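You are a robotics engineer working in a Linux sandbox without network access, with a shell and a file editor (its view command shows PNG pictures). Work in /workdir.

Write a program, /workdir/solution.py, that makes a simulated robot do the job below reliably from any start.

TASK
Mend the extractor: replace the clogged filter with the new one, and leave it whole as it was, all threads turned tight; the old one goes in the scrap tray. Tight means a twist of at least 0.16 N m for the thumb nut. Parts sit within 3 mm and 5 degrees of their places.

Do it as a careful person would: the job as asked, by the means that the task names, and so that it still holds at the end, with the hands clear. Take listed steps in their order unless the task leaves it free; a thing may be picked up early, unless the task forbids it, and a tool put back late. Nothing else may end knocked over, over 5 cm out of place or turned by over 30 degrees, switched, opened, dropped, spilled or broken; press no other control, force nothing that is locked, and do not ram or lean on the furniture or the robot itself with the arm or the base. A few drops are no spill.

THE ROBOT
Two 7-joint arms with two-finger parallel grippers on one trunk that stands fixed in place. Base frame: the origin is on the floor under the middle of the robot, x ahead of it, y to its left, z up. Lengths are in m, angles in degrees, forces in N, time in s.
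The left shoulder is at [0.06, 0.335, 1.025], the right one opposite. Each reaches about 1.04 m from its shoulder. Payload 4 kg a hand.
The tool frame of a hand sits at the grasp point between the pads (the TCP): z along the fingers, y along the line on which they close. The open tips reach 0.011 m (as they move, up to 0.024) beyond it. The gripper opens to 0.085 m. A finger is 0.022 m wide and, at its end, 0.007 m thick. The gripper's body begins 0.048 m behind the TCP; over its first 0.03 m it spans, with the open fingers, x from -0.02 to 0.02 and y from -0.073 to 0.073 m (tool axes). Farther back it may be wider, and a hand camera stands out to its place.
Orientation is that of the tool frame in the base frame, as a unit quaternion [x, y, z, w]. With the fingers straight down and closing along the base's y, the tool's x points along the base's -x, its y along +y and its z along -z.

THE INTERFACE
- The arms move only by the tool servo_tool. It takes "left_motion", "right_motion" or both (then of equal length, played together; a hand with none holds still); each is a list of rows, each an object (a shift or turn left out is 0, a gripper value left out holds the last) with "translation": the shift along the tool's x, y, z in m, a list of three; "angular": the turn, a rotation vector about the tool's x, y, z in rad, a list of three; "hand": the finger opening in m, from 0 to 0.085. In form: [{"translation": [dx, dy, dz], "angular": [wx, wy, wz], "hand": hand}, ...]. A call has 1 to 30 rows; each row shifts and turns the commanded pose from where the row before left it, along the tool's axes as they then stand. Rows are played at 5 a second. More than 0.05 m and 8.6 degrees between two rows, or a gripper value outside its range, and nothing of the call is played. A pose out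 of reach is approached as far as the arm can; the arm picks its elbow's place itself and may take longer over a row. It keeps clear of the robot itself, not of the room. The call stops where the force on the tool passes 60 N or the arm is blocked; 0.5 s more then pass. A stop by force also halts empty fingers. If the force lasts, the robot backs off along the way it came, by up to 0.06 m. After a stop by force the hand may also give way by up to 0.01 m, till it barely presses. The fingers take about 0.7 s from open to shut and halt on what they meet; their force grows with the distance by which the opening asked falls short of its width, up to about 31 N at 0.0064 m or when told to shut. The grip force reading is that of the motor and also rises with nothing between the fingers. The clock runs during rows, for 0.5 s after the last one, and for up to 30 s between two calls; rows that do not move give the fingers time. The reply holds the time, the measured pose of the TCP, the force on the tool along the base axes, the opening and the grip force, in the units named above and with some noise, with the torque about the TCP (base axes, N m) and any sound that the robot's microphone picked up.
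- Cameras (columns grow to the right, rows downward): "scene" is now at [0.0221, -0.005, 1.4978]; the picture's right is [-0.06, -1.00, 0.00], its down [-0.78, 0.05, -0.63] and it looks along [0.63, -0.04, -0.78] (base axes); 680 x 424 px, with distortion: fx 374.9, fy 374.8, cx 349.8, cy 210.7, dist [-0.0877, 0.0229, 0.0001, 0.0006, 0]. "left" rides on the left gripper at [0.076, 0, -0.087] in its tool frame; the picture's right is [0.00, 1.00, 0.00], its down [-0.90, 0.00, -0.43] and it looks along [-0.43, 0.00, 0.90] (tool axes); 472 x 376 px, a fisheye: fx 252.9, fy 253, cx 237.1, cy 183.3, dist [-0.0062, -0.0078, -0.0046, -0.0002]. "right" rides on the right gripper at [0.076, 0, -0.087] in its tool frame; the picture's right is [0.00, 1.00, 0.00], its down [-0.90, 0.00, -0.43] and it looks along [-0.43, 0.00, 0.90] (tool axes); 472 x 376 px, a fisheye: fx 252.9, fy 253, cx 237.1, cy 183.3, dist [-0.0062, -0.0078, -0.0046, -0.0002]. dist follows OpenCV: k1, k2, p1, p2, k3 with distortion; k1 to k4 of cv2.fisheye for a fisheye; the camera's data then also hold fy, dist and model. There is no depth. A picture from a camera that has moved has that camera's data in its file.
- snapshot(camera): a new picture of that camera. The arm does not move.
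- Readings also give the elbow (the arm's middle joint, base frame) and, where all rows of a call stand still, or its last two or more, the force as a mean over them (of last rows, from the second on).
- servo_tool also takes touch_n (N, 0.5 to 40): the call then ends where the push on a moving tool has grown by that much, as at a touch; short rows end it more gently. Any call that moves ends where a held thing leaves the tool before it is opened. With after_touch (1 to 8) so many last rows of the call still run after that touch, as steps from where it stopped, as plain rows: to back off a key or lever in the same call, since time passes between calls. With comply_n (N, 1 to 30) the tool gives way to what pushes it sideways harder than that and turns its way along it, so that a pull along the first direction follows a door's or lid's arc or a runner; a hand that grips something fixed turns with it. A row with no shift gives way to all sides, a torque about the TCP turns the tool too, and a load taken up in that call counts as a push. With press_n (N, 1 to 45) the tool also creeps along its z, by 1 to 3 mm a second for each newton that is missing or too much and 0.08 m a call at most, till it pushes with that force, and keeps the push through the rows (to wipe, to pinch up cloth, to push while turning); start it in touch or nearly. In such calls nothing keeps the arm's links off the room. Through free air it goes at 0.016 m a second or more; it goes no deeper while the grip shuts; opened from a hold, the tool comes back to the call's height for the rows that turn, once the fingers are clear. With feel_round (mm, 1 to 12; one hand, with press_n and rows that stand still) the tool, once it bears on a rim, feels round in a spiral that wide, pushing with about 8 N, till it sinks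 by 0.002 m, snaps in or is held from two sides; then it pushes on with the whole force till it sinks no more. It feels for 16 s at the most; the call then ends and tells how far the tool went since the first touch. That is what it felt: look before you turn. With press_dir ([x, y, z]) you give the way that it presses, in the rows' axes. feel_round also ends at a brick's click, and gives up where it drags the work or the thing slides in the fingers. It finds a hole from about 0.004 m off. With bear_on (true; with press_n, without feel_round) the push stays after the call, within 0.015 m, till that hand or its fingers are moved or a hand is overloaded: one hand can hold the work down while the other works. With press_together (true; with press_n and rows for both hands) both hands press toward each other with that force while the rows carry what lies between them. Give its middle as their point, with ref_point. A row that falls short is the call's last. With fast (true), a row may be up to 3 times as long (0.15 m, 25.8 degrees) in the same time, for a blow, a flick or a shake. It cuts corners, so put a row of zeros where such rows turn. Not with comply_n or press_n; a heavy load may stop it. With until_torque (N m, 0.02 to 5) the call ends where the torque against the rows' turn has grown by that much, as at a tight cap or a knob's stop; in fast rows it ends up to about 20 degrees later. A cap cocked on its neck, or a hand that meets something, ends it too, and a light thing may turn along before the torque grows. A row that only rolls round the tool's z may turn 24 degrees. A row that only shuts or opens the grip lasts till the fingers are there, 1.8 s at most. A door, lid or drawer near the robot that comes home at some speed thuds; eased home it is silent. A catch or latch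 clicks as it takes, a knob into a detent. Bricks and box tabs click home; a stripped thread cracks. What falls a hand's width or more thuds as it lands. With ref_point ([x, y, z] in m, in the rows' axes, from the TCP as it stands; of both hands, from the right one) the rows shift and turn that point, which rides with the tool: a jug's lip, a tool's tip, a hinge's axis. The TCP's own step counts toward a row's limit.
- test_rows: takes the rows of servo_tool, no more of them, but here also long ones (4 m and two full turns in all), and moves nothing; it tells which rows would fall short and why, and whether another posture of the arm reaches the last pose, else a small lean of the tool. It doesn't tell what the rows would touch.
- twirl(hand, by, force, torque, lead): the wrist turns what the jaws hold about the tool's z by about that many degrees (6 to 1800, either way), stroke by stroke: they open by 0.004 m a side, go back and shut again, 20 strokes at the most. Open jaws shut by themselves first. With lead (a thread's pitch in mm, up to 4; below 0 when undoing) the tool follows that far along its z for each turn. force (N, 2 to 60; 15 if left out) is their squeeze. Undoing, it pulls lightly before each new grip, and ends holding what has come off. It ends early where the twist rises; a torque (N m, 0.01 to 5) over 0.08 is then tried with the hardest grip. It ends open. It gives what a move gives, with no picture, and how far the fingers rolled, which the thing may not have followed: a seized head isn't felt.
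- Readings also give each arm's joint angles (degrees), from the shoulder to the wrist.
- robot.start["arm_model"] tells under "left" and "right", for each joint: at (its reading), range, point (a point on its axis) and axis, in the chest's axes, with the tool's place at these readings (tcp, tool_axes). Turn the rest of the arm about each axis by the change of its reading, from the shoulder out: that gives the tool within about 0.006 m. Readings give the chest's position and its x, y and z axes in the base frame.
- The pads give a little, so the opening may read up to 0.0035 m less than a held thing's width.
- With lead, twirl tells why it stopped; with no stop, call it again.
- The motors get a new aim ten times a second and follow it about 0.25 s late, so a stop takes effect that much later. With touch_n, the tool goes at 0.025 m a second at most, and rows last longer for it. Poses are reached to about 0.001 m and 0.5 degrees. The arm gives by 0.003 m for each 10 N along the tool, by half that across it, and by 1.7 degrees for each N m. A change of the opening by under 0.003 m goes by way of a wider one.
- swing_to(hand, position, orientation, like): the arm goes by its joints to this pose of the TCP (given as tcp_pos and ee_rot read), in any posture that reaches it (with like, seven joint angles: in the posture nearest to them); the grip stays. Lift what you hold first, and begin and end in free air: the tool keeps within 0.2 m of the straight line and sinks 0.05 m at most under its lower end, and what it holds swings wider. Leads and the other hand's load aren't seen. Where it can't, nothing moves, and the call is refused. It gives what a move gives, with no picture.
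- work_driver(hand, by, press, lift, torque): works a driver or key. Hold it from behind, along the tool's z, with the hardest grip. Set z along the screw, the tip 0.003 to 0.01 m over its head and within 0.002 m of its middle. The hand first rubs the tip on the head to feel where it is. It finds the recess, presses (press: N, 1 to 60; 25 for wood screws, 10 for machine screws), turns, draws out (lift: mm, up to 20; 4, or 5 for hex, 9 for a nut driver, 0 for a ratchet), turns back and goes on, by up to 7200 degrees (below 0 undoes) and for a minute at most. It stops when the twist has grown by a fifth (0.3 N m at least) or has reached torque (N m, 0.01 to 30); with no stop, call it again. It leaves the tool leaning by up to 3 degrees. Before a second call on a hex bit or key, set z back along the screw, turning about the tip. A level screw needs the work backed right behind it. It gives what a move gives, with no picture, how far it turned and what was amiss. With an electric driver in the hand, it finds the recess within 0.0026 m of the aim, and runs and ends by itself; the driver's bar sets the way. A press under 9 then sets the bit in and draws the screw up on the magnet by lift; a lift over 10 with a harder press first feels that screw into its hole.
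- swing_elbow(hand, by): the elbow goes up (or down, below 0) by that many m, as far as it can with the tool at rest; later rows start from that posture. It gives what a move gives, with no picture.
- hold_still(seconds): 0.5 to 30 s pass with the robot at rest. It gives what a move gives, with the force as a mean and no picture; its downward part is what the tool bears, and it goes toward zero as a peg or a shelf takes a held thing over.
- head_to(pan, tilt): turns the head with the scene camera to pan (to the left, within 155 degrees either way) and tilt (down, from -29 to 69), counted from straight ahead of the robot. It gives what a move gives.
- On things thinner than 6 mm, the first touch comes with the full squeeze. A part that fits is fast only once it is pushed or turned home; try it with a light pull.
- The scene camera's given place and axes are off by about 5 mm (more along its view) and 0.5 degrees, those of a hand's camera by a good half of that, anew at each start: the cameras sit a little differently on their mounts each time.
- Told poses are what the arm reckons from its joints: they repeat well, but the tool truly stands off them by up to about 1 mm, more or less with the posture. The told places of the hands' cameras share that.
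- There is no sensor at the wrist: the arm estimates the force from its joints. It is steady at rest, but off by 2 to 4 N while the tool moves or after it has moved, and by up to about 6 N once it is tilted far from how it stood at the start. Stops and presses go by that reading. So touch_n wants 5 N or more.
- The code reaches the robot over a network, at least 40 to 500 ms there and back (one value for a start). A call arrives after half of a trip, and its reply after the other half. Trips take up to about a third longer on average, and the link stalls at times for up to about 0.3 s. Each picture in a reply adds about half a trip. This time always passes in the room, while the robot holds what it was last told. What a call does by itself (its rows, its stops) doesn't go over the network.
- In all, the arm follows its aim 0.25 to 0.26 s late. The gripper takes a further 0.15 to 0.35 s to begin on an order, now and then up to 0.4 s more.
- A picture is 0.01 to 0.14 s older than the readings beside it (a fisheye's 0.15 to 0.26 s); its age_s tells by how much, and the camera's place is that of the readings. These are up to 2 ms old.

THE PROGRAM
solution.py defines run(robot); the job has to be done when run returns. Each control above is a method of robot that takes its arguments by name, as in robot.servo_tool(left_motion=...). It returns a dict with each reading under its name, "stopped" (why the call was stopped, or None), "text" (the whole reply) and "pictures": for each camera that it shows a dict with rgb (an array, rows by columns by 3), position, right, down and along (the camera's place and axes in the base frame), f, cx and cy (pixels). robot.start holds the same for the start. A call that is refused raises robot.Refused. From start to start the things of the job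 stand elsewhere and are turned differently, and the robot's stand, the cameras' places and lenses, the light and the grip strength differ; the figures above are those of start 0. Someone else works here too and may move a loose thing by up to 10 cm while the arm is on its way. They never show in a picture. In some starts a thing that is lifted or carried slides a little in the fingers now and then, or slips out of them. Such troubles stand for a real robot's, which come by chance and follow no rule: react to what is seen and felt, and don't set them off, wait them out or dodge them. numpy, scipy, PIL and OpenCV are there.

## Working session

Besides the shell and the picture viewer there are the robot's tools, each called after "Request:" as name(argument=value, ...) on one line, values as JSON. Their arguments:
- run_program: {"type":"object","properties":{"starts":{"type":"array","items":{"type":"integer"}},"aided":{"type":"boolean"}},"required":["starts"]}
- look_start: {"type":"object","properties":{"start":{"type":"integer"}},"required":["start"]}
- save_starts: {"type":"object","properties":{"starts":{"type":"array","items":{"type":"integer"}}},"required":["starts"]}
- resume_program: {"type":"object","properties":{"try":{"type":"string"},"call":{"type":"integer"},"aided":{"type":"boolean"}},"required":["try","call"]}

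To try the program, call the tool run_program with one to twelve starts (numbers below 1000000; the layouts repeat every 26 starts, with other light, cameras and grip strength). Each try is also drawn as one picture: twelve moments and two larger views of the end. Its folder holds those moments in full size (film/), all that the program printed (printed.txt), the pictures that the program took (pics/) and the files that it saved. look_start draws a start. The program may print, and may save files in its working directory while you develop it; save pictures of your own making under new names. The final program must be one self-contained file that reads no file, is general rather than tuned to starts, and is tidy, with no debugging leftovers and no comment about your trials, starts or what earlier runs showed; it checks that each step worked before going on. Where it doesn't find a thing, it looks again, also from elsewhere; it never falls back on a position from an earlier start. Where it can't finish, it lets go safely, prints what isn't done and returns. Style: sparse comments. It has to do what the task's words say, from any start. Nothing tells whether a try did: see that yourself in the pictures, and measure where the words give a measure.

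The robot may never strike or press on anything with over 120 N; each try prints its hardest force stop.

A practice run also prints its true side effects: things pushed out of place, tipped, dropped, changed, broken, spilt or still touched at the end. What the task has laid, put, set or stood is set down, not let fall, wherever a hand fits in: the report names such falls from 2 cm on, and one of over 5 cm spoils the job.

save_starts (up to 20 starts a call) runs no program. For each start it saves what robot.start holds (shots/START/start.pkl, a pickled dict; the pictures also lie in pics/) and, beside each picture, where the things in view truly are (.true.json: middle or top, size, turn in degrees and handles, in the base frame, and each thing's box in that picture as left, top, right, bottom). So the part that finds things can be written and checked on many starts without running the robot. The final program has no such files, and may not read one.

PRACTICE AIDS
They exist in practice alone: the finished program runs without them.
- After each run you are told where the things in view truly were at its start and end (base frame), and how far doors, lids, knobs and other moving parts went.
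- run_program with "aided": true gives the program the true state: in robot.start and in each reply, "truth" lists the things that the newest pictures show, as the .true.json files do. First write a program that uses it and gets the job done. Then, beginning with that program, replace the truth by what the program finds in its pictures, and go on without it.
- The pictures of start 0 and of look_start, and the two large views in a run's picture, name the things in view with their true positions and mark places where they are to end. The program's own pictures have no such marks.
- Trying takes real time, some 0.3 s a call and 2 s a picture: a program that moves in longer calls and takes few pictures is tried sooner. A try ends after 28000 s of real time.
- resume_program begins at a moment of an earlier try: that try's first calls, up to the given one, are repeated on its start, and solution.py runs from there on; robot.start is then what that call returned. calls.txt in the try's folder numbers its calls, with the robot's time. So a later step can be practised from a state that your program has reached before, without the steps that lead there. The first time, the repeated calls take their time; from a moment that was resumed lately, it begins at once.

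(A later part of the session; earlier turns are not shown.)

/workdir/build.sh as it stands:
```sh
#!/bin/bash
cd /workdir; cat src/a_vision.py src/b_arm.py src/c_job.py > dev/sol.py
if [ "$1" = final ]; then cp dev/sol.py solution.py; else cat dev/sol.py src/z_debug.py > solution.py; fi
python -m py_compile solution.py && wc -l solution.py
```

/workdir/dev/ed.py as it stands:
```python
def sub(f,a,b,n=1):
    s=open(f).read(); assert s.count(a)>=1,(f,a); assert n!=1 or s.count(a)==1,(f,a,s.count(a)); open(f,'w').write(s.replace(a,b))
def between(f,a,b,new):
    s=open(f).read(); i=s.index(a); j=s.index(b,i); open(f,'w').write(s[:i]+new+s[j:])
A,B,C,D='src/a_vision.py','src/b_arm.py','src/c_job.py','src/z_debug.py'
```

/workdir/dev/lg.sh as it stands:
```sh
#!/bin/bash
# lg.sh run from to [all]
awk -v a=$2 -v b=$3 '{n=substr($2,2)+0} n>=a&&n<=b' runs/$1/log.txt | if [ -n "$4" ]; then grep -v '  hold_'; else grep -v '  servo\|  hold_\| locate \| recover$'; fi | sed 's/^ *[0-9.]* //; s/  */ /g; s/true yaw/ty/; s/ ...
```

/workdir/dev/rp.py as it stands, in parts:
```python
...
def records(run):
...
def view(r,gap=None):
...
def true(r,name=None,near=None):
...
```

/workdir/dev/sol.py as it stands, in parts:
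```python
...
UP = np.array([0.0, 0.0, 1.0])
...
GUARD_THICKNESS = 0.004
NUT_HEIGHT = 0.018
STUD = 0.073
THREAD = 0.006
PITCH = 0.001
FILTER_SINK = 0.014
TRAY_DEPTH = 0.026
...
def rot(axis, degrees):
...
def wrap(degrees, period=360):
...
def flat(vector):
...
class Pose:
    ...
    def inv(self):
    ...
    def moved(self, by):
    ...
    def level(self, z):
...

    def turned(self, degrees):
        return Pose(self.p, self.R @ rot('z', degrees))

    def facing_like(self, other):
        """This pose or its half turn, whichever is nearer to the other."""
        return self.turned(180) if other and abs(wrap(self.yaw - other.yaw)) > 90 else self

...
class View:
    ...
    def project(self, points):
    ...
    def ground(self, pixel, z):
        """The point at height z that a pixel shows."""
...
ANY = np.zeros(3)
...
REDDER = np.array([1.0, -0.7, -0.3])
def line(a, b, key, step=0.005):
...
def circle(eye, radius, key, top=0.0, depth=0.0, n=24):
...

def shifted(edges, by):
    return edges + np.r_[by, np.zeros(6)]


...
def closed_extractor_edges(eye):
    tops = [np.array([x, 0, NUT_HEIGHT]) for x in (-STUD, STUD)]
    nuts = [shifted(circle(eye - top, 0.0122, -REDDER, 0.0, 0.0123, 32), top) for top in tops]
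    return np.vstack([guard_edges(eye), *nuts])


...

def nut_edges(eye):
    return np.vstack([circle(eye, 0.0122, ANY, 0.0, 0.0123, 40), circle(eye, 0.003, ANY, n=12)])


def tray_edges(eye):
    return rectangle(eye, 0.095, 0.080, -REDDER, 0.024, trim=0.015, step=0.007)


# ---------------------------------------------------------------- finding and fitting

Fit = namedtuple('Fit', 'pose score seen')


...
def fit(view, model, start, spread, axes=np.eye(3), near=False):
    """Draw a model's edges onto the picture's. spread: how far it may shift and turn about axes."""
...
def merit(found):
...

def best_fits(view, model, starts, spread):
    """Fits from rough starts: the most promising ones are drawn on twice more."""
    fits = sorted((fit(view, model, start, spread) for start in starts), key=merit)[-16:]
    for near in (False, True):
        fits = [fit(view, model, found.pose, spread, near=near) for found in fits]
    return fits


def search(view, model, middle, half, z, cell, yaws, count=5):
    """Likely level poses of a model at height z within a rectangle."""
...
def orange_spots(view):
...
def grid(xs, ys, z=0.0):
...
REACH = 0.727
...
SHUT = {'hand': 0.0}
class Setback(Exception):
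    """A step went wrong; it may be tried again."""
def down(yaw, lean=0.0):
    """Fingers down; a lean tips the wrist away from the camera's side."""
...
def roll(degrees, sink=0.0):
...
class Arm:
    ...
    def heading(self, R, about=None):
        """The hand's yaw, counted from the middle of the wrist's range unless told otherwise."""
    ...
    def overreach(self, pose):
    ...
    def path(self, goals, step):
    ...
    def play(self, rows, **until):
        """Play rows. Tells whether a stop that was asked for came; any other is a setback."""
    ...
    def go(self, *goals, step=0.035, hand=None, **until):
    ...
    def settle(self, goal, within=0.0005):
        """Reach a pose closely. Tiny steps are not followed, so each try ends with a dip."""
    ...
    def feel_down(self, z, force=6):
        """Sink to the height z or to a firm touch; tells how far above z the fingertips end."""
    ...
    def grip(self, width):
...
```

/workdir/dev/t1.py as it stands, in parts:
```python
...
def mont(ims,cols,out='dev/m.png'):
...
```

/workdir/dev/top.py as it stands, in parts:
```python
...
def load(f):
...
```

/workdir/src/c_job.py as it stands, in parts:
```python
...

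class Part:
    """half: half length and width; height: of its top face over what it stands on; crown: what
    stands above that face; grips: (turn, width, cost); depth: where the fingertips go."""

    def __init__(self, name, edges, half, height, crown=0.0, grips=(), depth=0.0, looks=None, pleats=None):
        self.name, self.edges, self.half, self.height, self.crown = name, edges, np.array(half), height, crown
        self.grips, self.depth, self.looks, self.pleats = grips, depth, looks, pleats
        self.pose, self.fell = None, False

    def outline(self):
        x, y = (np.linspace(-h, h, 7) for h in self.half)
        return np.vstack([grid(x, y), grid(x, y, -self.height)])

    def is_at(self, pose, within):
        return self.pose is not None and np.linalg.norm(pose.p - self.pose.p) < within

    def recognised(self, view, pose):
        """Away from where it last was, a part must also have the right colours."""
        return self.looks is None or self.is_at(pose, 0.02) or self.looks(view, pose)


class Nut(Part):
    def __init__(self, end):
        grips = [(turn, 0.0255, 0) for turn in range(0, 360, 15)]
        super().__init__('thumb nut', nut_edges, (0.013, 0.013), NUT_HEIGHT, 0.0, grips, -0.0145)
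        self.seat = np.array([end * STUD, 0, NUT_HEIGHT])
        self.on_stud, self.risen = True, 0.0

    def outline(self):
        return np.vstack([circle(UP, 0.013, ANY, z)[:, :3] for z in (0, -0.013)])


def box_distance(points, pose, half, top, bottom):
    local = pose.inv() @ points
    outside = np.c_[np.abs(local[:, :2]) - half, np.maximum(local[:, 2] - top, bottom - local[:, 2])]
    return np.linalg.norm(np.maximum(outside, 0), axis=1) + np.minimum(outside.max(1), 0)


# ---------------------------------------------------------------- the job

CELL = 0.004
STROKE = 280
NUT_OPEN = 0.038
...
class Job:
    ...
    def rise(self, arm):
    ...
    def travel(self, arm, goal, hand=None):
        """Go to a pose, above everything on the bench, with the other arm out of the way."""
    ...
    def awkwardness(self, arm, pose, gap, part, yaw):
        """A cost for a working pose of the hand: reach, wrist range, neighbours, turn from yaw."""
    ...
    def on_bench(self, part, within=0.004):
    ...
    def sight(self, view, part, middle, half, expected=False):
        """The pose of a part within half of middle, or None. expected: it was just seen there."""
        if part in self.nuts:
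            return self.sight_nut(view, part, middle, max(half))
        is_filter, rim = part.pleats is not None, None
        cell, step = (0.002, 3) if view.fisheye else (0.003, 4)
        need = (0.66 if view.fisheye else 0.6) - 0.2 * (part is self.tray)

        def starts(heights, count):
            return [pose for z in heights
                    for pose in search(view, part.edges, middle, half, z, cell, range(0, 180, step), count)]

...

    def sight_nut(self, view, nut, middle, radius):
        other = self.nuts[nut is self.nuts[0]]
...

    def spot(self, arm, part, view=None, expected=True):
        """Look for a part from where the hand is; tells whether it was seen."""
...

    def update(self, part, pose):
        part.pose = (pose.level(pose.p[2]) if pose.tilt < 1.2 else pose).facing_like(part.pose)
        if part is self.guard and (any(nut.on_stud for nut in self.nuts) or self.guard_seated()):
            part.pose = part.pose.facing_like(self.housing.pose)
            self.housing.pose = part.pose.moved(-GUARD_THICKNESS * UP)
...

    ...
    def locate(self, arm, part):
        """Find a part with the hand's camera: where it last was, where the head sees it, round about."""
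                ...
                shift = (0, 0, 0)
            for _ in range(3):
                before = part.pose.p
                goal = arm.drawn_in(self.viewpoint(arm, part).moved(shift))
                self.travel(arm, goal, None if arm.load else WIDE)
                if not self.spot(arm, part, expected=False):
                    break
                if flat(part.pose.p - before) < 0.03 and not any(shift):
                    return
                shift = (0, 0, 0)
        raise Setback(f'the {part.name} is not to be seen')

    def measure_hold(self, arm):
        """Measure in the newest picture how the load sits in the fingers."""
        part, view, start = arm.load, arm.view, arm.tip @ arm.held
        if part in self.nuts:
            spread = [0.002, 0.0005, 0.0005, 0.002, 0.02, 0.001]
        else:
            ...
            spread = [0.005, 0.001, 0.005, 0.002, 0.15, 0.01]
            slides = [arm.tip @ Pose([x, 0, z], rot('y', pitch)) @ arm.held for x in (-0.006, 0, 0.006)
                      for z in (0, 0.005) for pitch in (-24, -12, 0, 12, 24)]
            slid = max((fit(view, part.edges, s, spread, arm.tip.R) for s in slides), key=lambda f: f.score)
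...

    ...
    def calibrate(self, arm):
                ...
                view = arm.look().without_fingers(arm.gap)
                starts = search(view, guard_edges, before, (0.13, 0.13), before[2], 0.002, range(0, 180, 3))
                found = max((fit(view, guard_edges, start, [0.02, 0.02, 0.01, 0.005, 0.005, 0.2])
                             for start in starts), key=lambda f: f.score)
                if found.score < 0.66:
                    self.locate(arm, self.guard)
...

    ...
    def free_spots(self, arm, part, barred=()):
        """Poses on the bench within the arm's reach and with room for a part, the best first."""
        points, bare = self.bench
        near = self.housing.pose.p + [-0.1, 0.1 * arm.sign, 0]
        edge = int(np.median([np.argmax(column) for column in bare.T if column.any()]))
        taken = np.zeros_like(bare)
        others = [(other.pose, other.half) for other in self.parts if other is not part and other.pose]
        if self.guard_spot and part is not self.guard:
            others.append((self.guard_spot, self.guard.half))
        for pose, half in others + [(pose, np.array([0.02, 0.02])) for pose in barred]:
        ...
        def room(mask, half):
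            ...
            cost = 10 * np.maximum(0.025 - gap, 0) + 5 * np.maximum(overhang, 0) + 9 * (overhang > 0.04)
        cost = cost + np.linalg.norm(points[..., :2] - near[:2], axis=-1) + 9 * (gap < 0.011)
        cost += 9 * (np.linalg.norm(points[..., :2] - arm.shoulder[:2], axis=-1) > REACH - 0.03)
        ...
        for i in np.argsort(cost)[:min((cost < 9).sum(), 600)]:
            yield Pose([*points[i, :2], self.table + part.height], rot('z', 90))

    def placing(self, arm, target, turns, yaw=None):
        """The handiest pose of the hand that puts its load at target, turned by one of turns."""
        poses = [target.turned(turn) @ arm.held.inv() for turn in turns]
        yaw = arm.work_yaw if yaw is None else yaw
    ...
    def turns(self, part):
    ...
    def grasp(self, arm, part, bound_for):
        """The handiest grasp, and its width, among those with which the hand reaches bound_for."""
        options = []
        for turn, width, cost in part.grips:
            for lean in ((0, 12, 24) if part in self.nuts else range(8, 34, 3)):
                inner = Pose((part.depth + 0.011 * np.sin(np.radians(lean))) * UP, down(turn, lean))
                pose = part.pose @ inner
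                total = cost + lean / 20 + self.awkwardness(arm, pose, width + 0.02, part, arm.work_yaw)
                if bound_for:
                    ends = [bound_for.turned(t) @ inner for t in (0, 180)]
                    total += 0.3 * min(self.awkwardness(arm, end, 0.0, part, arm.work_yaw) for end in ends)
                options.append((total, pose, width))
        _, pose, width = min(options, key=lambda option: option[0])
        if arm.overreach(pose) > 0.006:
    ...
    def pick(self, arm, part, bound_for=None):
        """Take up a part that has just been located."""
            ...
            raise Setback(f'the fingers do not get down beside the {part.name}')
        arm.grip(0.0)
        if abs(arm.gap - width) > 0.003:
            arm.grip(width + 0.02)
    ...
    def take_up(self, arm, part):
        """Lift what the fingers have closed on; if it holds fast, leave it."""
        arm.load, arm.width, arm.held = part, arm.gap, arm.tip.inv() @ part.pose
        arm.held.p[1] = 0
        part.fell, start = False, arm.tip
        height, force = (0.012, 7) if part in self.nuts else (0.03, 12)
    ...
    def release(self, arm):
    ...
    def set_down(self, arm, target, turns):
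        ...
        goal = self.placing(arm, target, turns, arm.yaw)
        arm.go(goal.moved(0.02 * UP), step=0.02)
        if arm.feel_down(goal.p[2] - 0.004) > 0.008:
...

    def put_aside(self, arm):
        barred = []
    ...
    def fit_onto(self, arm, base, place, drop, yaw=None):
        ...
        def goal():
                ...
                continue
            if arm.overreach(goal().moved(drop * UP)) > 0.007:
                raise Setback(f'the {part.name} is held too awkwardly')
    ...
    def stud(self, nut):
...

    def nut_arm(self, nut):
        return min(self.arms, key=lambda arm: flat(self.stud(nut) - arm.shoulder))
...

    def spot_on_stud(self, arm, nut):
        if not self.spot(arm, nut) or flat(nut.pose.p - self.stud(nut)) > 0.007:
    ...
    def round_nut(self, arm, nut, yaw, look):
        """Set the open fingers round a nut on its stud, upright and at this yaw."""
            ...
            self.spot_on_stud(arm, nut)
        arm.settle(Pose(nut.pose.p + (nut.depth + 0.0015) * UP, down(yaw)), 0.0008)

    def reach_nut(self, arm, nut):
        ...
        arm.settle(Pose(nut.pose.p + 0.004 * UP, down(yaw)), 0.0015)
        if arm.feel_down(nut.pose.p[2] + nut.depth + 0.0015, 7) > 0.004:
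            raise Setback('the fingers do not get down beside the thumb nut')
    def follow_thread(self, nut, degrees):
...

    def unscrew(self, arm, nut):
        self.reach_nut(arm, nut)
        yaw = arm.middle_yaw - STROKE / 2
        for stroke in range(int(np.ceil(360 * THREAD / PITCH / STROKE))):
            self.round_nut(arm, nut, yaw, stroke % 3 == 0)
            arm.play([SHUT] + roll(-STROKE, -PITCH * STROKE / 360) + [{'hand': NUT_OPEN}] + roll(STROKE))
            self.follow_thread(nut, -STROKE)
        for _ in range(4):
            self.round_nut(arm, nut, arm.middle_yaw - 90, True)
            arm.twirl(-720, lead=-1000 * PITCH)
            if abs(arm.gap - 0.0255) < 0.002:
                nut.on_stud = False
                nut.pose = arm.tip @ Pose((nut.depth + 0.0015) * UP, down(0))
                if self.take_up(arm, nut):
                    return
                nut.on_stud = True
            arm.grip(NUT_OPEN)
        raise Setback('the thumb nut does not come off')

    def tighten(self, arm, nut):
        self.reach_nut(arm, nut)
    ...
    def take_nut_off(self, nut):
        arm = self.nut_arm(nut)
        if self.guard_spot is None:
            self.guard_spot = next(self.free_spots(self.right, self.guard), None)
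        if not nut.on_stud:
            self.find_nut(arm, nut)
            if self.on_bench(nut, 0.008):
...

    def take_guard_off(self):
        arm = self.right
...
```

View /workdir/dev/m.png

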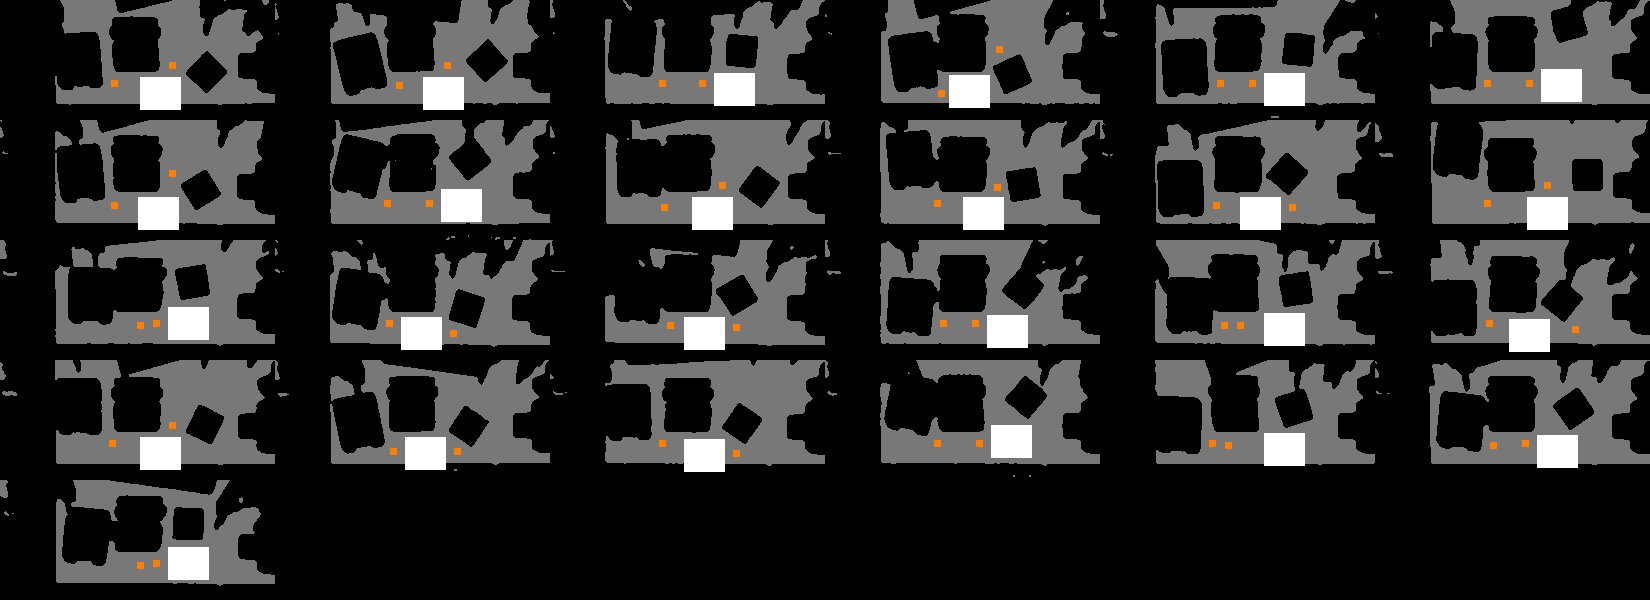

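```bash
cd /workdir; head -30 runs/015_start17/log.txt | cut -c1-200; cat runs/015_start17/printed.txt | head -5; python - <<'E'
import json
for i in range(26):
    T=json.load(open(f'shots/{i}/pics/000_scene.true.json'))['things']; g={t['name']:t for t in T}
    h=g['filter guard']['centre']
    f=lambda n:[round((g[n]['centre'][k]-h[k])*1000) for k in (0,1)]+[g[n]['yaw']] if n in g else None
    print(i,h[:2],'new',f('new filter'),'tray',f('scrap tray'))
E
```

```text
   0.0 #0 survey
   3.2 #1     servo l 13  [419.1, 400.0, 1000.3] q3,7 -3.2 100.8 f [-0.9, -0.7, 2.1] tz 0.03 gap 0.0851 0.1  
   6.3 #2     servo r 13  [419.9, -399.8, 1000.0] q3,7 -55.2 85.7 f [-0.4, 1.6, 0.7] tz 0.07 gap 0.0851 0.1  
   7.5 #4   sight new filter [699.1, -323.8, 755.5] y124.3 t0.0 ['0.98/1.00'] others ['0.82', '0.82'] 10 ERR [-4.9, -5.8, 3.5] true yaw 125.0 tilt 0
   7.5 #4   sight scrap tray [730.4, 184.4, 771.2] y0.9 t0.0 ['0.79/1.00'] others ['0.58', '0.58'] 10 
   7.5 #4 calibrate right
  15.8 #5     servo r 24  [684.0, -15.3, 879.0] q3,7 -5.0 -117.4 f [0.6, -0.4, 0.5] tz 0.08 gap 0.0851 0.1  
  22.5 #8     servo r 24  [684.4, -15.8, 879.7] q3,7 -20.0 59.2 f [-1.2, 1.0, -1.0] tz -0.02 gap 0.0851 0.0  
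  23.3 #10 feel_level right 
  25.5 #11     servo r 5  [698.0, -78.2, 857.8] q3,7 -22.9 62.2 f [0.3, 1.6, -2.2] tz 0.04 gap 0.0 23.9  
  26.6 #12     servo r 3  [697.4, -77.6, 858.4] q3,7 -22.9 62.1 f [-0.4, 0.3, -1.8] tz -0.06 gap 0.0 24.1  
  29.1 #13     servo r 13 {'touch_n': 5} [697.2, -77.7, 839.8] q3,7 -22.7 61.6 f [0.0, 1.6, 3.2] tz 0.03 gap 0.0 23.0 stopped in row 10 (right hand): touch 
  30.3 #14     servo r 5 {'touch_n': 5} [697.2, -77.8, 839.8] q3,7 -22.7 61.6 f [1.0, 2.4, 2.8] tz 0.04 gap 0.0 23.7 stopped in row 3 (right hand): touch 
  31.6 #15     servo r 4  [697.8, -77.2, 879.9] q3,7 -22.6 62.8 f [-0.8, 1.6, 0.7] tz 0.05 gap 0.0 24.1  
  31.6 #15   camera [72.6, -0.0, -106.6] table 0.7398000480143563 shift [3.3, 5.7, -4.6] [697.8, -4.9, 821.8] y89.8 t0.0
  31.6 #15 calibrate left
  35.0 #16     servo r 14  [418.6, -400.0, 999.7] q3,7 -27.1 95.3 f [-1.6, 0.8, -1.3] tz 0.04 gap 0.0 24.1  
  40.4 #17     servo l 24  [680.5, 3.9, 876.4] q3,7 24.1 -113.5 f [-1.2, 0.0, 1.1] tz 0.0 gap 0.0851 0.0  
  47.1 #20     servo l 24  [679.8, 4.7, 876.3] q3,7 5.1 63.5 f [-0.9, 0.0, 1.3] tz -0.15 gap 0.0851 0.0  
  47.8 #22   camera [73.3, -2.4, -104.2] table 0.7398000480143563 shift [3.3, 5.7, -4.6] [698.0, -4.7, 821.8] y90.1 t0.0
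  47.8 #22 unscrew left thumb nut
  47.8 #22 locate left guard
  49.7 #23     servo l 3  [698.6, 9.0, 875.5] q3,7 0.5 68.3 f [-1.3, -0.3, -0.3] tz -0.1 gap 0.0851 0.0  
  50.5 #25   sight guard [698.1, -5.2, 822.3] y90.1 t0.1 ['0.80/0.87'] others ['0.53', '0.52'] 22 ERR [0.1, -0.2, 0.3] true yaw -90.0 tilt 0
  53.8 #26     servo l 5  [697.6, 67.8, 846.2] q3,7 6.9 69.8 f [-0.7, 0.8, -0.1] tz -0.04 gap 0.0384 0.0  
  54.5 #28   sight thumb nut [698.1, 67.5, 840.2] y-0.0 t0.0 ['0.86/1.00'] others ['0.31', '0.30'] 9 ERR [0.1, -0.5, 0.2] true yaw -90.0 tilt 0
  57.0 #29     servo l 9 {'touch_n': 7} [697.9, 67.6, 826.6] q3,7 6.7 69.9 f [-1.7, -0.4, 2.0] tz 0.09 gap 0.0384 0.1  
  58.9 #30     servo l 5  [697.7, 67.7, 826.5] q3,7 -44.3 135.1 f [-0.9, 0.6, 1.4] tz -0.02 gap 0.0384 0.0  
  59.7 #32   sight thumb nut [697.1, 67.8, 840.1] y-0.0 t0.0 ['0.82/1.00'] others ['0.25', '0.23'] 9 ERR [-0.9, -0.2, 0.1] true yaw -90.0 tilt 0
  71.0 #33     servo l 26  [697.3, 67.9, 828.1] q3,7 -49.8 134.0 f [-1.1, 1.3, 0.5] tz -0.18 gap 0.0384 0.0  
Done: find the parts.
Done: calibrate the right camera.
Done: calibrate the left camera.
Done: take off the left thumb nut.
Done: take off the right thumb nut.
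0 [0.648, 0.045] new [-78, -277, 46.0] tray [-41, 227, -86.0]
1 [0.648, 0.045] new [-35, -298, 132.0] tray [-54, 200, -77.0]
2 [0.698, -0.055] new [8, -219, 174.0] tray [12, 213, -96.0]
3 [0.698, -0.005] new [-87, -201, 24.0] tray [-47, 191, -82.0]
4 [0.698, -0.055] new [12, -244, -6.0] tray [-69, 205, -87.0]
5 [0.648, -0.005] new [120, -228, -75.0] tray [-43, 225, -93.0]
6 [0.698, -0.005] new [-67, -255, -149.0] tray [-14, 218, -85.0]
7 [0.698, -0.055] new [52, -231, 127.0] tray None
8 [0.698, -0.055] new [-55, -286, -37.0] tray [7, 188, -89.0]
9 [0.648, -0.055] new [-45, -244, 10.0] tray [39, 203, -85.0]
10 [0.648, -0.055] new [-4, -202, -132.0] tray [-72, 221, -89.0]
11 [0.598, 0.045] new [-11, -300, 91.0] tray [85, 211, -97.0]
12 [0.598, -0.105] new [43, -222, -80.0] tray [-21, 183, -92.0]
13 [0.648, -0.005] new [-60, -219, 73.0] tray [-38, 208, -100.0]
14 [0.698, -0.055] new [-5, -203, -148.0] tray [-19, 189, -93.0]
15 [0.698, -0.055] new [20, -245, -130.0] tray [-66, 202, -94.0]
16 [0.698, 0.095] new [16, -236, 9.0] tray [-63, 181, -91.0]
17 [0.698, -0.005] new [6, -313, 125.0] tray [33, 193, -89.0]
18 [0.648, -0.055] new [-30, -201, -129.0] tray [-70, 228, -89.0]
19 [0.598, -0.005] new [-46, -270, 64.0] tray [16, 226, -90.0]
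20 [0.648, -0.005] new [-55, -225, -35.0] tray [-47, 209, -79.0]
21 [0.598, -0.055] new [-41, -221, -35.0] tray [-9, 228, -88.0]
22 [0.698, 0.045] new [61, -257, 140.0] tray [22, 197, -101.0]
23 [0.698, 0.095] new [17, -228, 107.0] tray [-57, 226, -93.0]
24 [0.648, -0.005] new [16, -248, 35.0] tray [-45, 197, -97.0]
25 [0.698, -0.105] new [38, -204, 88.0] tray [-25, 201, -95.0]
```

```bash
cd /workdir; cat dev/t42.py; W=170 dev/lg.sh 015_start21 253 275 | head -24; python - <<'E'
import sys; sys.path[:0]=['dev']
from rp import *
R=[r for r in records('015_start21') if r['part']=='thumb nut']
ims=[]
for r in [q for q in R if q['n']>253][:4]:
    v=view(r); T=true(r,near=np.array([.45,-.3,.75])); c=v.project(T.p).astype(int)
    im=cv2.copyMakeBorder(v.rgb[:,:,::-1].clip(0,255).astype('u1'),60,60,60,60,0)[c[1]+10:c[1]+110,c[0]+10:c[0]+110]
    ims.append(cv2.resize(im,None,fx=4,fy=4,interpolation=cv2.INTER_CUBIC))
r=[q for q in records('015_start21') if q['part']=='guard' and 'open' in q][0]
g=cv2.resize(view(r).rgb[:,:,::-1].clip(0,255).astype('u1'),None,fx=2.1,fy=2.1,interpolation=cv2.INTER_CUBIC)[:790]
mont(ims,2,'dev/m2.png'); mont([cv2.imread('dev/m2.png'),g],2)
E
```

```text
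import sys; sys.path[:0]=['dev']
from rp import *
ims=[]
for a in sys.argv[2:]:
    run,ns=a.split(':'); R=records(run)
    for n in map(int,ns.split(',')):
        r=min(R,key=lambda r:abs(r['n']-n)); im=cv2.imread(r['file'])
        if im.shape[1]>500: im=cv2.resize(im,(472,294))
        cv2.putText(im,f"{run[9:]} {r['n']}",(5,20),0,0.6,(0,255,0),2); ims.append(im)
mont(ims,int(sys.argv[1]))
#253 !! take_up Setback('the nut slipped out of the fingers')
#257 sight nut [489.3, -329.4, 758.2] y0.0 t0.0 ['0.75/1.00'] others ['0.49', '0.44'] 27 ERR [-1.7, 0.6, 0.2] ty -37.0 tilt 180
#260 sight nut [490.4, -329.7, 758.3] y0.0 t0.0 ['0.90/1.00'] others ['0.47', '0.45'] 27 ERR [-0.6, 0.3, 0.3] ty -37.0 tilt 180
#260 pick right nut
#263 sight nut None [] others ['0.45', '0.44'] 18 
#263 !! pick Setback('the nut is no longer there')
#267 sight nut [490.5, -329.8, 758.3] y0.0 t0.0 ['0.92/1.00'] others ['0.48', '0.48'] 27 ERR [-0.5, 0.2, 0.3] ty -37.0 tilt 180
#267 pick right nut
#270 sight nut None [] others ['0.47', '0.43'] 18 
#270 !! pick Setback('the nut is no longer there')
#274 sight nut [490.5, -329.6, 758.3] y0.0 t0.0 ['0.94/1.00'] others ['0.52', '0.51'] 27 ERR [-0.5, 0.4, 0.3] ty -37.0 tilt 180
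#274 pick right nut
```

View /workdir/dev/m.png

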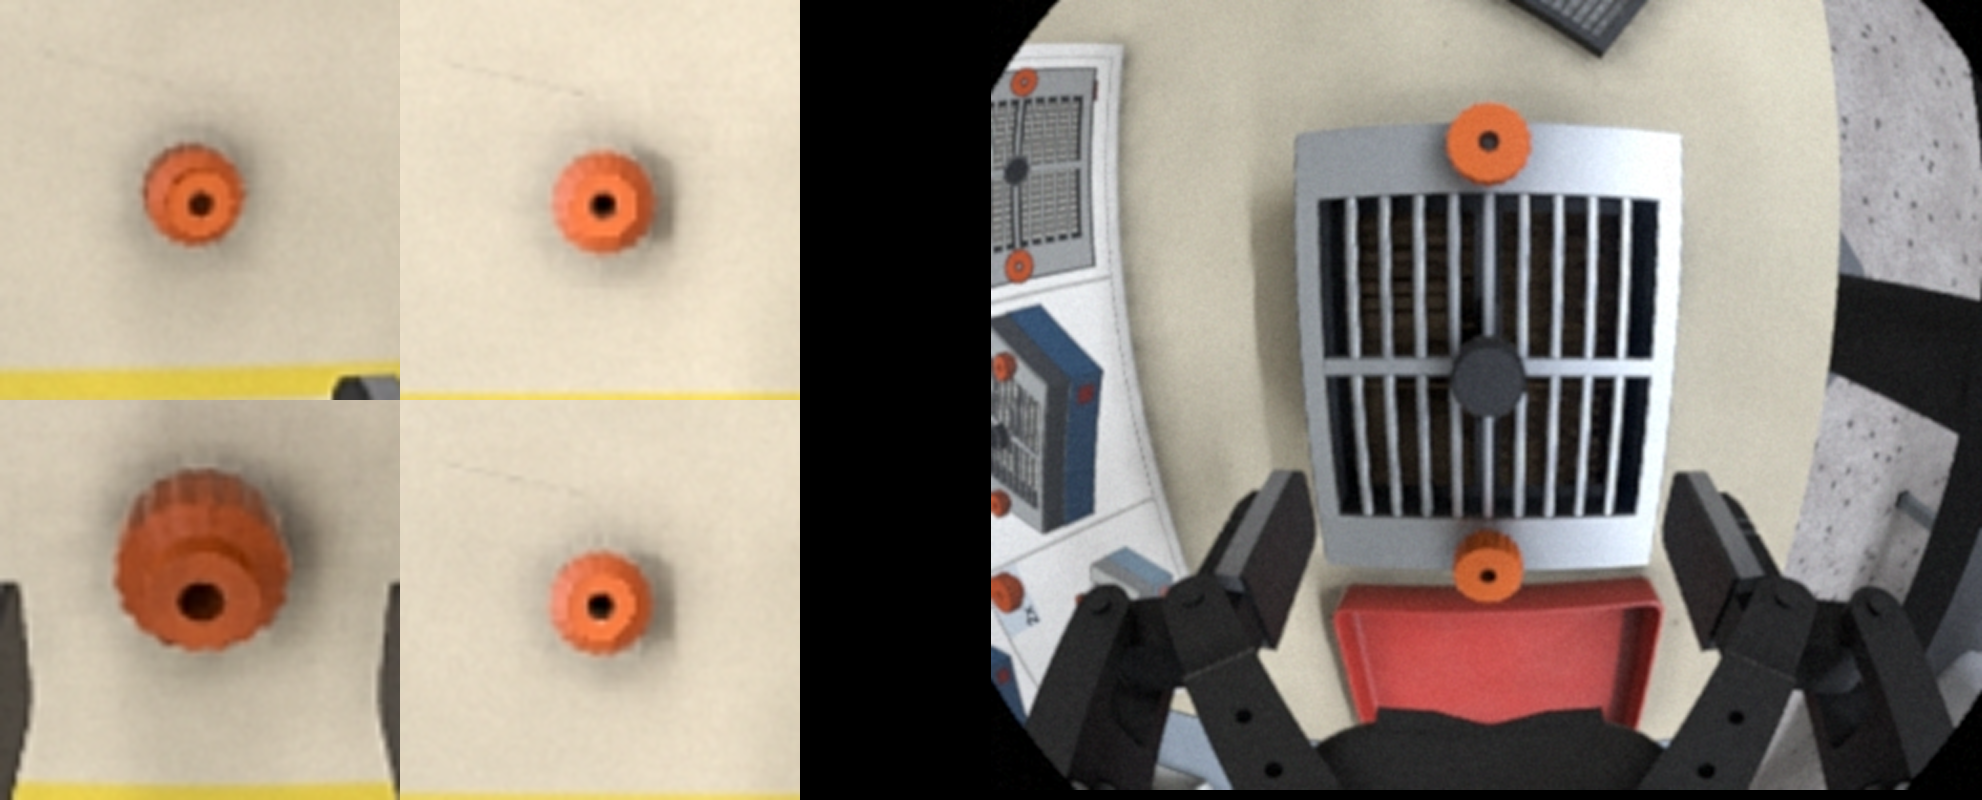

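```bash
cd /workdir; cp -r src dev/src_015; cat > /tmp/e1.py <<'E'
import sys; sys.path[:0]=['dev']
from ed import *
sub(A,"NUT_HEIGHT = 0.018\n","NUT_HEIGHT = 0.018\nNUT_RADIUS = 0.0122\nDISC = 0.0123\nCOLLAR = 0.008\n")
sub(A,"circle(eye - top, 0.0122, -REDDER, 0.0, 0.0123, 32)","circle(eye - top, NUT_RADIUS, -REDDER, 0.0, DISC, 32)")
sub(A,"def shifted(edges, by):",'''def drum(eye, radius, top, bottom, n):
    """Outline of an upright cylinder, seen from any side."""
    edges = []
    for z, outward in ((top, 1), (bottom, -1)):
        rim = circle(eye, radius, ANY, z, n=n)
        edges.append(rim[(rim[:, :2] @ eye[:2] > radius ** 2) != ((eye[2] - z) * outward > 0)])
    if flat(eye) > abs(eye[2]):
        for angle in np.arctan2(eye[1], eye[0]) + np.arccos(radius / flat(eye)) * np.array([-1, 1]):
            x, y = radius * np.cos(angle), radius * np.sin(angle)
            edges.append(line([x, y, top], [x, y, bottom], ANY, 0.0025))
    return np.vstack(edges)


def shifted(edges, by):''')
between(A,"def nut_edges(eye):","def tray_edges",'''def nut_edges(eye):
    collar = drum(eye, COLLAR, -DISC, -NUT_HEIGHT, 24)
    rays = eye - collar[:, :3]
    at_disc = collar[:, :2] * rays[:, 2:] - rays[:, :2] * (DISC + collar[:, 2:3])
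    edges = [drum(eye, NUT_RADIUS, 0.0, -DISC, 40),
             collar[np.linalg.norm(at_disc, axis=1) > (NUT_RADIUS + 0.0005) * np.abs(rays[:, 2])]]
    if abs(eye[2]) > 0.4 * flat(eye):
        edges.append(circle(eye, 0.003, ANY, -NUT_HEIGHT * (eye[2] < 0), n=12))
    return np.vstack(edges)


''')
sub(A,"    def turned(self, degrees):\n        return Pose(self.p, self.R @ rot('z', degrees))\n","    def turned(self, degrees):\n        return Pose(self.p, self.R @ rot('z', degrees))\n\n    def swivelled(self, degrees):\n        return Pose(self.p, rot('z', degrees) @ self.R)\n")

between(C,"class Part:","def box_distance",'''class Part:
    """half: half length and width; height: of its top face over what it stands on; crown: what
    stands above that face; grips: (turn, width, cost); depth: where the fingertips go."""

    def __init__(self, name, edges, half, height, crown=0.0, grips=(), depth=0.0, looks=None, pleats=None):
        self.name, self.edges, self.half, self.height, self.crown = name, edges, np.array(half), height, crown
        self.grips, self.depth, self.looks, self.pleats = grips, depth, looks, pleats
        self.pose, self.fell = None, False

    def outline(self):
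        x, y = (np.linspace(-h, h, 7) for h in self.half)
        return np.vstack([grid(x, y), grid(x, y, -self.height)])

    def is_at(self, pose, within):
        return self.pose is not None and np.linalg.norm(pose.p - self.pose.p) < within

    def recognised(self, view, pose):
        """Away from where it last was, a part must also have the right colours."""
        return self.looks is None or self.is_at(pose, 0.02) or self.looks(view, pose)

    def grasps(self):
        """Poses of the hand that grip it, each with the width gripped and a cost."""
        for turn, width, cost in self.grips:
            for lean in range(8, 34, 3):
                inner = Pose((self.depth + 0.011 * np.sin(np.radians(lean))) * UP, down(turn, lean))
                yield self.pose @ inner, width, cost + lean / 20

    def approach(self):
        return (self.crown - self.depth + 0.008) * self.pose.R[:, 2]

    def put_at(self, spot, held):
        """Its pose when it is set down on a spot of the bench."""
        return Pose(spot + self.height * UP, rot('z', 90))


class Nut(Part):
    """A knurled disc on a collar. After a fall it may lie at any of the tilts in RESTS; the hand
    then stands it up in stages, leaning one way as it takes it and the other as it sets it down."""
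    RESTS = (0, 52, 90, 180)
    LEANS = (-30, 48)
    MIDDLE = -DISC / 2 * UP
    WIDTH = 0.0255

    def __init__(self, end):
        super().__init__('thumb nut', nut_edges, (0.013, 0.013), NUT_HEIGHT, depth=-0.013)
        self.seat = np.array([end * STUD, 0, NUT_HEIGHT])
        self.on_stud, self.risen = True, 0.0

    def outline(self):
        rims = (0.013, 0.0), (0.013, -DISC), (COLLAR, -NUT_HEIGHT)
        return np.vstack([circle(UP, radius, ANY, z)[:, :3] for radius, z in rims])

    def resting(self, R, foot):
        """Its pose with the disc's middle over foot and its lowest point at foot's height."""
        pose = Pose(foot - R @ self.MIDDLE, R)
        return pose.moved((foot[2] - (pose @ self.outline())[:, 2].min()) * UP)

    def righted(self, held):
        """The most upright attitude into which the leaning hand can turn it."""
        x, y, z = held.R[:, 2]
        middle, half = np.mean(self.LEANS), np.ptp(self.LEANS) / 2
        lean = middle + np.clip(wrap(np.degrees(np.arctan2(x, -z)) - middle), -half, half)
        return down(0, lean * (abs(y) < 0.6)) @ held.R

    def grasps(self):
        foot = np.r_[(self.pose @ self.MIDDLE)[:2], (self.pose @ self.outline())[:, 2].min()]
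        axis = self.pose.R[:, 2]
        on_side = flat(axis) > 0.5
        for turn in range(0, 360, 90 if on_side else 15):
            width = NUT_HEIGHT if on_side and turn % 180 else self.WIDTH
            for lean in (0, 12, 24) + (*self.LEANS, -15, 36) * (self.pose.tilt > 25):
                R = down(turn + on_side * np.degrees(np.arctan2(axis[1], axis[0])), lean)
                pose = Pose(foot + (0.003 + 0.011 * flat(R[:, 2])) * UP + 0.01 * R[:, 2] * [1, 1, 0], R)
                yield pose, width, abs(lean) / 20 + Pose(foot, self.righted(pose.inv() @ self.pose)).tilt / 5

    def approach(self):
        return 0.028 * UP if self.pose.tilt > 25 else 0.023 * UP

    def put_at(self, spot, held):
        return self.resting(self.righted(held), spot)


''')

between(C,"    def sight_nut(","    def spot(self",'''    def floors(self, view, pixel, nut):
        """What a loose nut at this pixel may rest on: points under it, the highest first."""
        tops = [(Pose(self.stud(nut)), np.zeros(2), NUT_HEIGHT - THREAD), (self.guard.pose, self.guard.half, 0.0)]
        tops += [(part.pose, part.half, TRAY_DEPTH * (part is self.tray)) for part in (self.old, self.new, self.tray)
                 if part.pose and self.on_bench(part, 0.01)]
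        for pose, half, sunk in tops + [(Pose(self.table * UP), np.full(2, np.inf), 0.0)]:
            foot = view.ground(pixel, pose.p[2] - sunk + 0.011) - 0.011 * UP
            if box_distance(foot[None], pose, half, 1, -1)[0] < 0.008 and foot[0] < self.housing.pose.p[0] + 0.2:
                yield foot

    def sight_nut(self, view, nut, middle, radius):
        twin = view.project(self.nuts[nut is self.nuts[0]].pose @ nut.MIDDLE)
        spread, found = [0.01, 0.01, 0.0008, 0.005, 0.005, 0.2], []
        for pixel, area in orange_spots(view):
            feet = [view.ground(pixel, nut.pose.p[2] - 0.006) - 0.012 * UP] if nut.on_stud else self.floors(view, pixel, nut)
            feet = [foot for foot in feet if flat(foot - middle) < radius and (0.008 if view.fisheye else 0.014)
                    < np.sqrt(area) * np.linalg.norm(foot - view.camera.p) / view.lens['f'] < 0.038]
            if not feet or np.linalg.norm(pixel - twin) < 0.6 * np.sqrt(area):
                continue
            if not view.fisheye:
                found.append(Fit(nut.resting(np.eye(3), feet[0]), 1.0, 1.0))
                continue
            fits = []
            for tilt in nut.RESTS[:1] if nut.on_stud else nut.RESTS:
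                if tilt % 180:
                    starts = [nut.resting(rot('yz', [tilt, yaw]), foot) for foot in feet for yaw in range(0, 360, 20)]
                    fits += best_fits(view, nut_edges, starts, spread, 4)
                else:
                    fits += [fit(view, nut_edges, nut.resting(rot('y', tilt), foot + shift), spread)
                             for foot in feet for shift in grid((-0.005, 0, 0.005), (-0.005, 0, 0.005))]
            best = max(fits, key=lambda f: merit(f) + 0.15 * (f.pose.tilt < 25 and not nut.fell))
            if best.score > (0.5 if nut.fell else 0.62) and best.seen > 0.7:
                found.append(best)
        return min(found, key=lambda f: flat(f.pose.p - middle) - 0.2 * f.score).pose if found else None

''')
sub(A,'''def best_fits(view, model, starts, spread):
    """Fits from rough starts: the most promising ones are drawn on twice more."""
    fits = sorted((fit(view, model, start, spread) for start in starts), key=merit)[-16:]''','''def best_fits(view, model, starts, spread, count=16):
    """Fits from rough starts: the most promising ones are drawn on twice more."""
    fits = sorted((fit(view, model, start, spread) for start in starts), key=merit)[-count:]''')
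sub(C,"        part.pose = (pose.level(pose.p[2]) if pose.tilt < 1.2 else pose).facing_like(part.pose)\n","        part.pose = (pose.level(pose.p[2]) if pose.tilt < 1.2 else pose).facing_like(part.pose)\n        part.fell |= pose.tilt > 25\n")

sub(C,'''            slides = [arm.tip @ Pose([x, 0, z], rot('y', pitch)) @ arm.held for x in (-0.006, 0, 0.006)
                      for z in (0, 0.005) for pitch in (-24, -12, 0, 12, 24)]''','''            depths = (-0.014, -0.009, -0.004, 0, 0.005) if part in self.nuts else (0, 0.005)
            slides = [arm.tip @ Pose([x, 0, z], rot('y', pitch)) @ arm.held for x in (-0.006, 0, 0.006)
                      for z in depths for pitch in (-24, -12, 0, 12, 24)]''')

between(C,"                starts = search(view, guard_edges, before, (0.13","                if found.score < 0.66",'''                starts = [start for z in before[2] + np.array([-0.007, 0, 0.007])
                          for start in search(view, guard_edges, before, (0.13, 0.13), z, 0.002, range(0, 180, 3))]
                found = max(best_fits(view, guard_edges, starts, [0.02, 0.02, 0.01, 0.005, 0.005, 0.2]), key=merit)
''')

sub(C,'"""Poses on the bench within the arm\'s reach and with room for a part, the best first."""','"""Points of the bench within the arm\'s reach and with room for a part, the best first."""')
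sub(C,"        near = self.housing.pose.p + [-0.1, 0.1 * arm.sign, 0]\n","")
between(C,"        if part in self.nuts:\n            gap = room(","        cost = cost + np.linalg",'''        inland = points[..., 0] - points[edge, 0, 0]
        if part in self.nuts:
            near, gap = self.stud(part), room(bare & ~taken, part.half)
            cost = 10 * np.maximum(0.028 - gap, 0) + 1.5 * np.maximum(0.16 - inland, 0)
        else:
            near = self.housing.pose.p + [-0.1, 0.15 * arm.sign, 0]
            gap, overhang = room((bare | (inland < 1.5 * CELL)) & ~taken, part.half), part.half[1] - inland
            cost = 10 * np.maximum(0.025 - gap, 0) + 5 * np.maximum(overhang, 0) + 9 * (overhang > 0.04)
''')
sub(C,"            yield Pose([*points[i, :2], self.table + part.height], rot('z', 90))","            yield np.r_[points[i, :2], self.table]")
sub(C,"        if self.guard_spot and part is not self.guard:\n            others.append((self.guard_spot, self.guard.half))","        if self.guard_spot is not None and part is not self.guard:\n            others.append((self.guard.put_at(self.guard_spot, None), self.guard.half))")
sub(C,"poses = [target.turned(turn) @ arm.held.inv() for turn in turns]","poses = [target.swivelled(turn) @ arm.held.inv() for turn in turns]")
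between(C,"        options = []\n        for turn, width, cost in part.grips:","        _, pose, width = min(",'''        options = []
        for pose, width, cost in part.grasps():
            cost += self.awkwardness(arm, pose, width + 0.02, part, arm.work_yaw)
            if bound_for:
                ends = [bound_for.turned(turn) @ part.pose.inv() @ pose for turn in (0, 180)]
                cost += 0.3 * min(self.awkwardness(arm, end, 0.0, part, arm.work_yaw) for end in ends)
            options.append((cost, pose, width))
''')
between(C,"        for _ in range(3):\n            grasp, width = self.grasp(arm, part, bound_for)","        arm.grip(0.0)\n        if abs(arm.gap - width)",'''        for _ in range(3):
            grasp, width = self.grasp(arm, part, bound_for)
            before = part.pose.p
            self.travel(arm, grasp.moved(part.approach()), width + 0.022)
            if not self.spot(arm, part):
                raise Setback(f'the {part.name} is no longer there')
            if np.linalg.norm(part.pose.p - before) < 0.005:
                break
        grasp, width = self.grasp(arm, part, bound_for)
        self.travel(arm, grasp.moved(part.approach()))
        arm.settle(grasp.moved(part.approach()))
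        if part.pose.tilt > 3 and part not in self.nuts:
            arm.go(grasp, step=0.0025, touch_n=7)
        elif arm.feel_down(grasp.p[2], 7) > 0.004:
            raise Setback(f'the fingers do not get down beside the {part.name}')
''')
sub(C,"        arm.held.p[1] = 0\n","        arm.held.p[1] = NUT_HEIGHT / 2 * arm.held.R[1, 2] if part in self.nuts else 0\n")
between(C,"        arm.go(goal.moved(0.02 * UP), step=0.02)","    def put_aside",'''        goal.p[2] = max(goal.p[2], self.table + 0.011 * flat(goal.R[:, 2]))
        arm.go(goal.moved(0.02 * UP), step=0.02)
        if arm.feel_down(goal.p[2] - 0.004) > 0.008:
            return False
        self.release(arm)
        self.update(part, part.pose if target.tilt > 25 else part.pose.level(target.p[2]))
        self.rise(arm)
        return True

    def parking(self, arm, barred=()):
        """A place for the load. A nut that is not yet upright there needs room for the leaning hand."""
        part = arm.load
        for spot in self.free_spots(arm, part, barred):
            target = part.put_at(spot, arm.held)
            pose = self.placing(arm, target, self.turns(part))
            yaw = arm.heading(pose.R)
            poses = [pose] + [Pose(spot + 0.01 * UP, down(yaw, lean)) for lean in Nut.LEANS if target.tilt > 25]
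            if all(self.awkwardness(arm, pose, arm.width + 0.02, part, yaw) < 1.5 for pose in poses):
                return target
        raise Setback(f'there is no free place for the {part.name}')

''')
sub(C,"            if arm.overreach(goal().moved(drop * UP)) > 0.007:","            if arm.overreach(goal().moved(drop * UP)) > 0.007 or goal().p[2] < base.pose.p[2] - FILTER_SINK * (part is self.new):")

between(C,"    def nut_arm(self","    def spot_on_stud",'''    def nearest_arm(self, point):
        return min(self.arms, key=lambda arm: flat(point - arm.shoulder))

    def find_nut(self, nut):
        """Find a loose nut. One that fell or strayed is set upright near its stud."""
        own = self.nearest_arm(self.stud(nut))
        for _ in range(6):
            self.locate(self.nearest_arm(nut.pose.p) if nut.fell else own, nut)
            if flat(nut.pose.p - self.stud(nut)) < 0.006 and nut.pose.tilt < 25:
                nut.on_stud, nut.fell = True, False
                return
            if self.on_bench(nut) and flat(nut.pose.p - own.shoulder) < REACH - 0.02 and not nut.fell:
                return
            nut.fell, arm = True, self.nearest_arm(nut.pose.p)
            self.pick(arm, nut)
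            self.put_aside(arm)
        raise Setback('the thumb nut does not come to stand upright')

''')
sub(C,"arm.settle(Pose(nut.pose.p + (nut.depth + 0.0015) * UP, down(yaw)), 0.0008)","arm.settle(Pose(nut.pose.p + nut.depth * UP, down(yaw)), 0.0008)")
sub(C,"nut.pose.p[2] + nut.depth + 0.0015, 7)","nut.pose.p[2] + nut.depth, 7)")
between(C,"    def unscrew(self","    def tighten",'''    def unscrew(self, arm, nut):
        self.reach_nut(arm, nut)
        yaw, needed = arm.middle_yaw - STROKE / 2, int(360 * THREAD / PITCH / STROKE)
        for stroke in range(needed + 6):
            self.round_nut(arm, nut, yaw, stroke % 3 == 0)
            arm.play([SHUT] + roll(-STROKE, -PITCH * STROKE / 360) + [{'hand': NUT_OPEN}] + roll(STROKE))
            self.follow_thread(nut, -STROKE)
            if stroke >= needed:
                self.round_nut(arm, nut, arm.work_yaw, True)
                arm.grip(0.0)
                nut.on_stud = False
                if abs(arm.gap - nut.WIDTH) < 0.002 and self.take_up(arm, nut):
                    return
                nut.on_stud = True
        raise Setback('the thumb nut does not come off')

''')
between(C,"        arm = self.nut_arm(nut)\n        if self.guard_spot is None","    def take_guard_off",'''        arm = self.nearest_arm(self.stud(nut))
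        if self.guard_spot is None:
            self.guard_spot = next(self.free_spots(self.right, self.guard), None)
        if not nut.on_stud:
            self.find_nut(nut)
        if not nut.on_stud:
            return True
        self.unscrew(arm, nut)
        self.put_aside(arm)
        return False

''')
sub(C,"        arm = self.nut_arm(nut)\n","        arm = self.nearest_arm(self.stud(nut))\n")
sub(C,"self.find_nut(arm, nut)","self.find_nut(nut)")
E
python /tmp/e1.py && ./build.sh && grep -n "part.grips\|nut_arm" src/c_job.py; cat dev/t35.py
```

```text
1539 solution.py
223:        if part.grips and (not fits or (part.fell and not expected)):
import sys; sys.path[:0]=['dev']
from rp import *
import time
from multiprocessing import Pool
cv2.setNumThreads(1)
def one(run):
    out=[]; R=[r for r in records(run) if 'got' in r]; n=0; E=[]
    for i,r in enumerate(R):
        if r['part']=='extractor' and i+1<len(R) and R[i+1]['n']==r['n'] and 'filter' in R[i+1]['part']: continue
        if ONLY and r['part'] not in ONLY: continue
        T=true(r,near=r['got'][0] if r['got'] else r['last'][0] if r['last'] else None); v=view(r)
        j,part=job(r); t=time.time(); p=j.sight(v,part,*r['args']); t=time.time()-t; n+=1
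        f=lambda p:None if p is None else np.round((p-(T.p if T else 0))*1000).astype(int).tolist()
        was,now=f(r['got'] and r['got'][0]),f(p and p.p)
        lim=4 if v.fisheye else 25
        if (was is None)!=(now is None) or (now and max(map(abs,now))>lim) or (was and max(map(abs,was))>lim):
            out.append(' '.join(map(str,(run,r['n'],r['part'],'' if v.fisheye else 'scene',r['args'][2:],'fell'*part.fell,'was',was,'now',now,p and 'tilt %.0f'%p.tilt,'%.1fs'%t))))
    return out+[f'{run} {n} checked']
ONLY=[x for x in sys.argv[1].split(',') if x]
with Pool(2) as P:
    for o in P.imap(one,sys.argv[2:]): print('\n'.join(o),flush=True)
```

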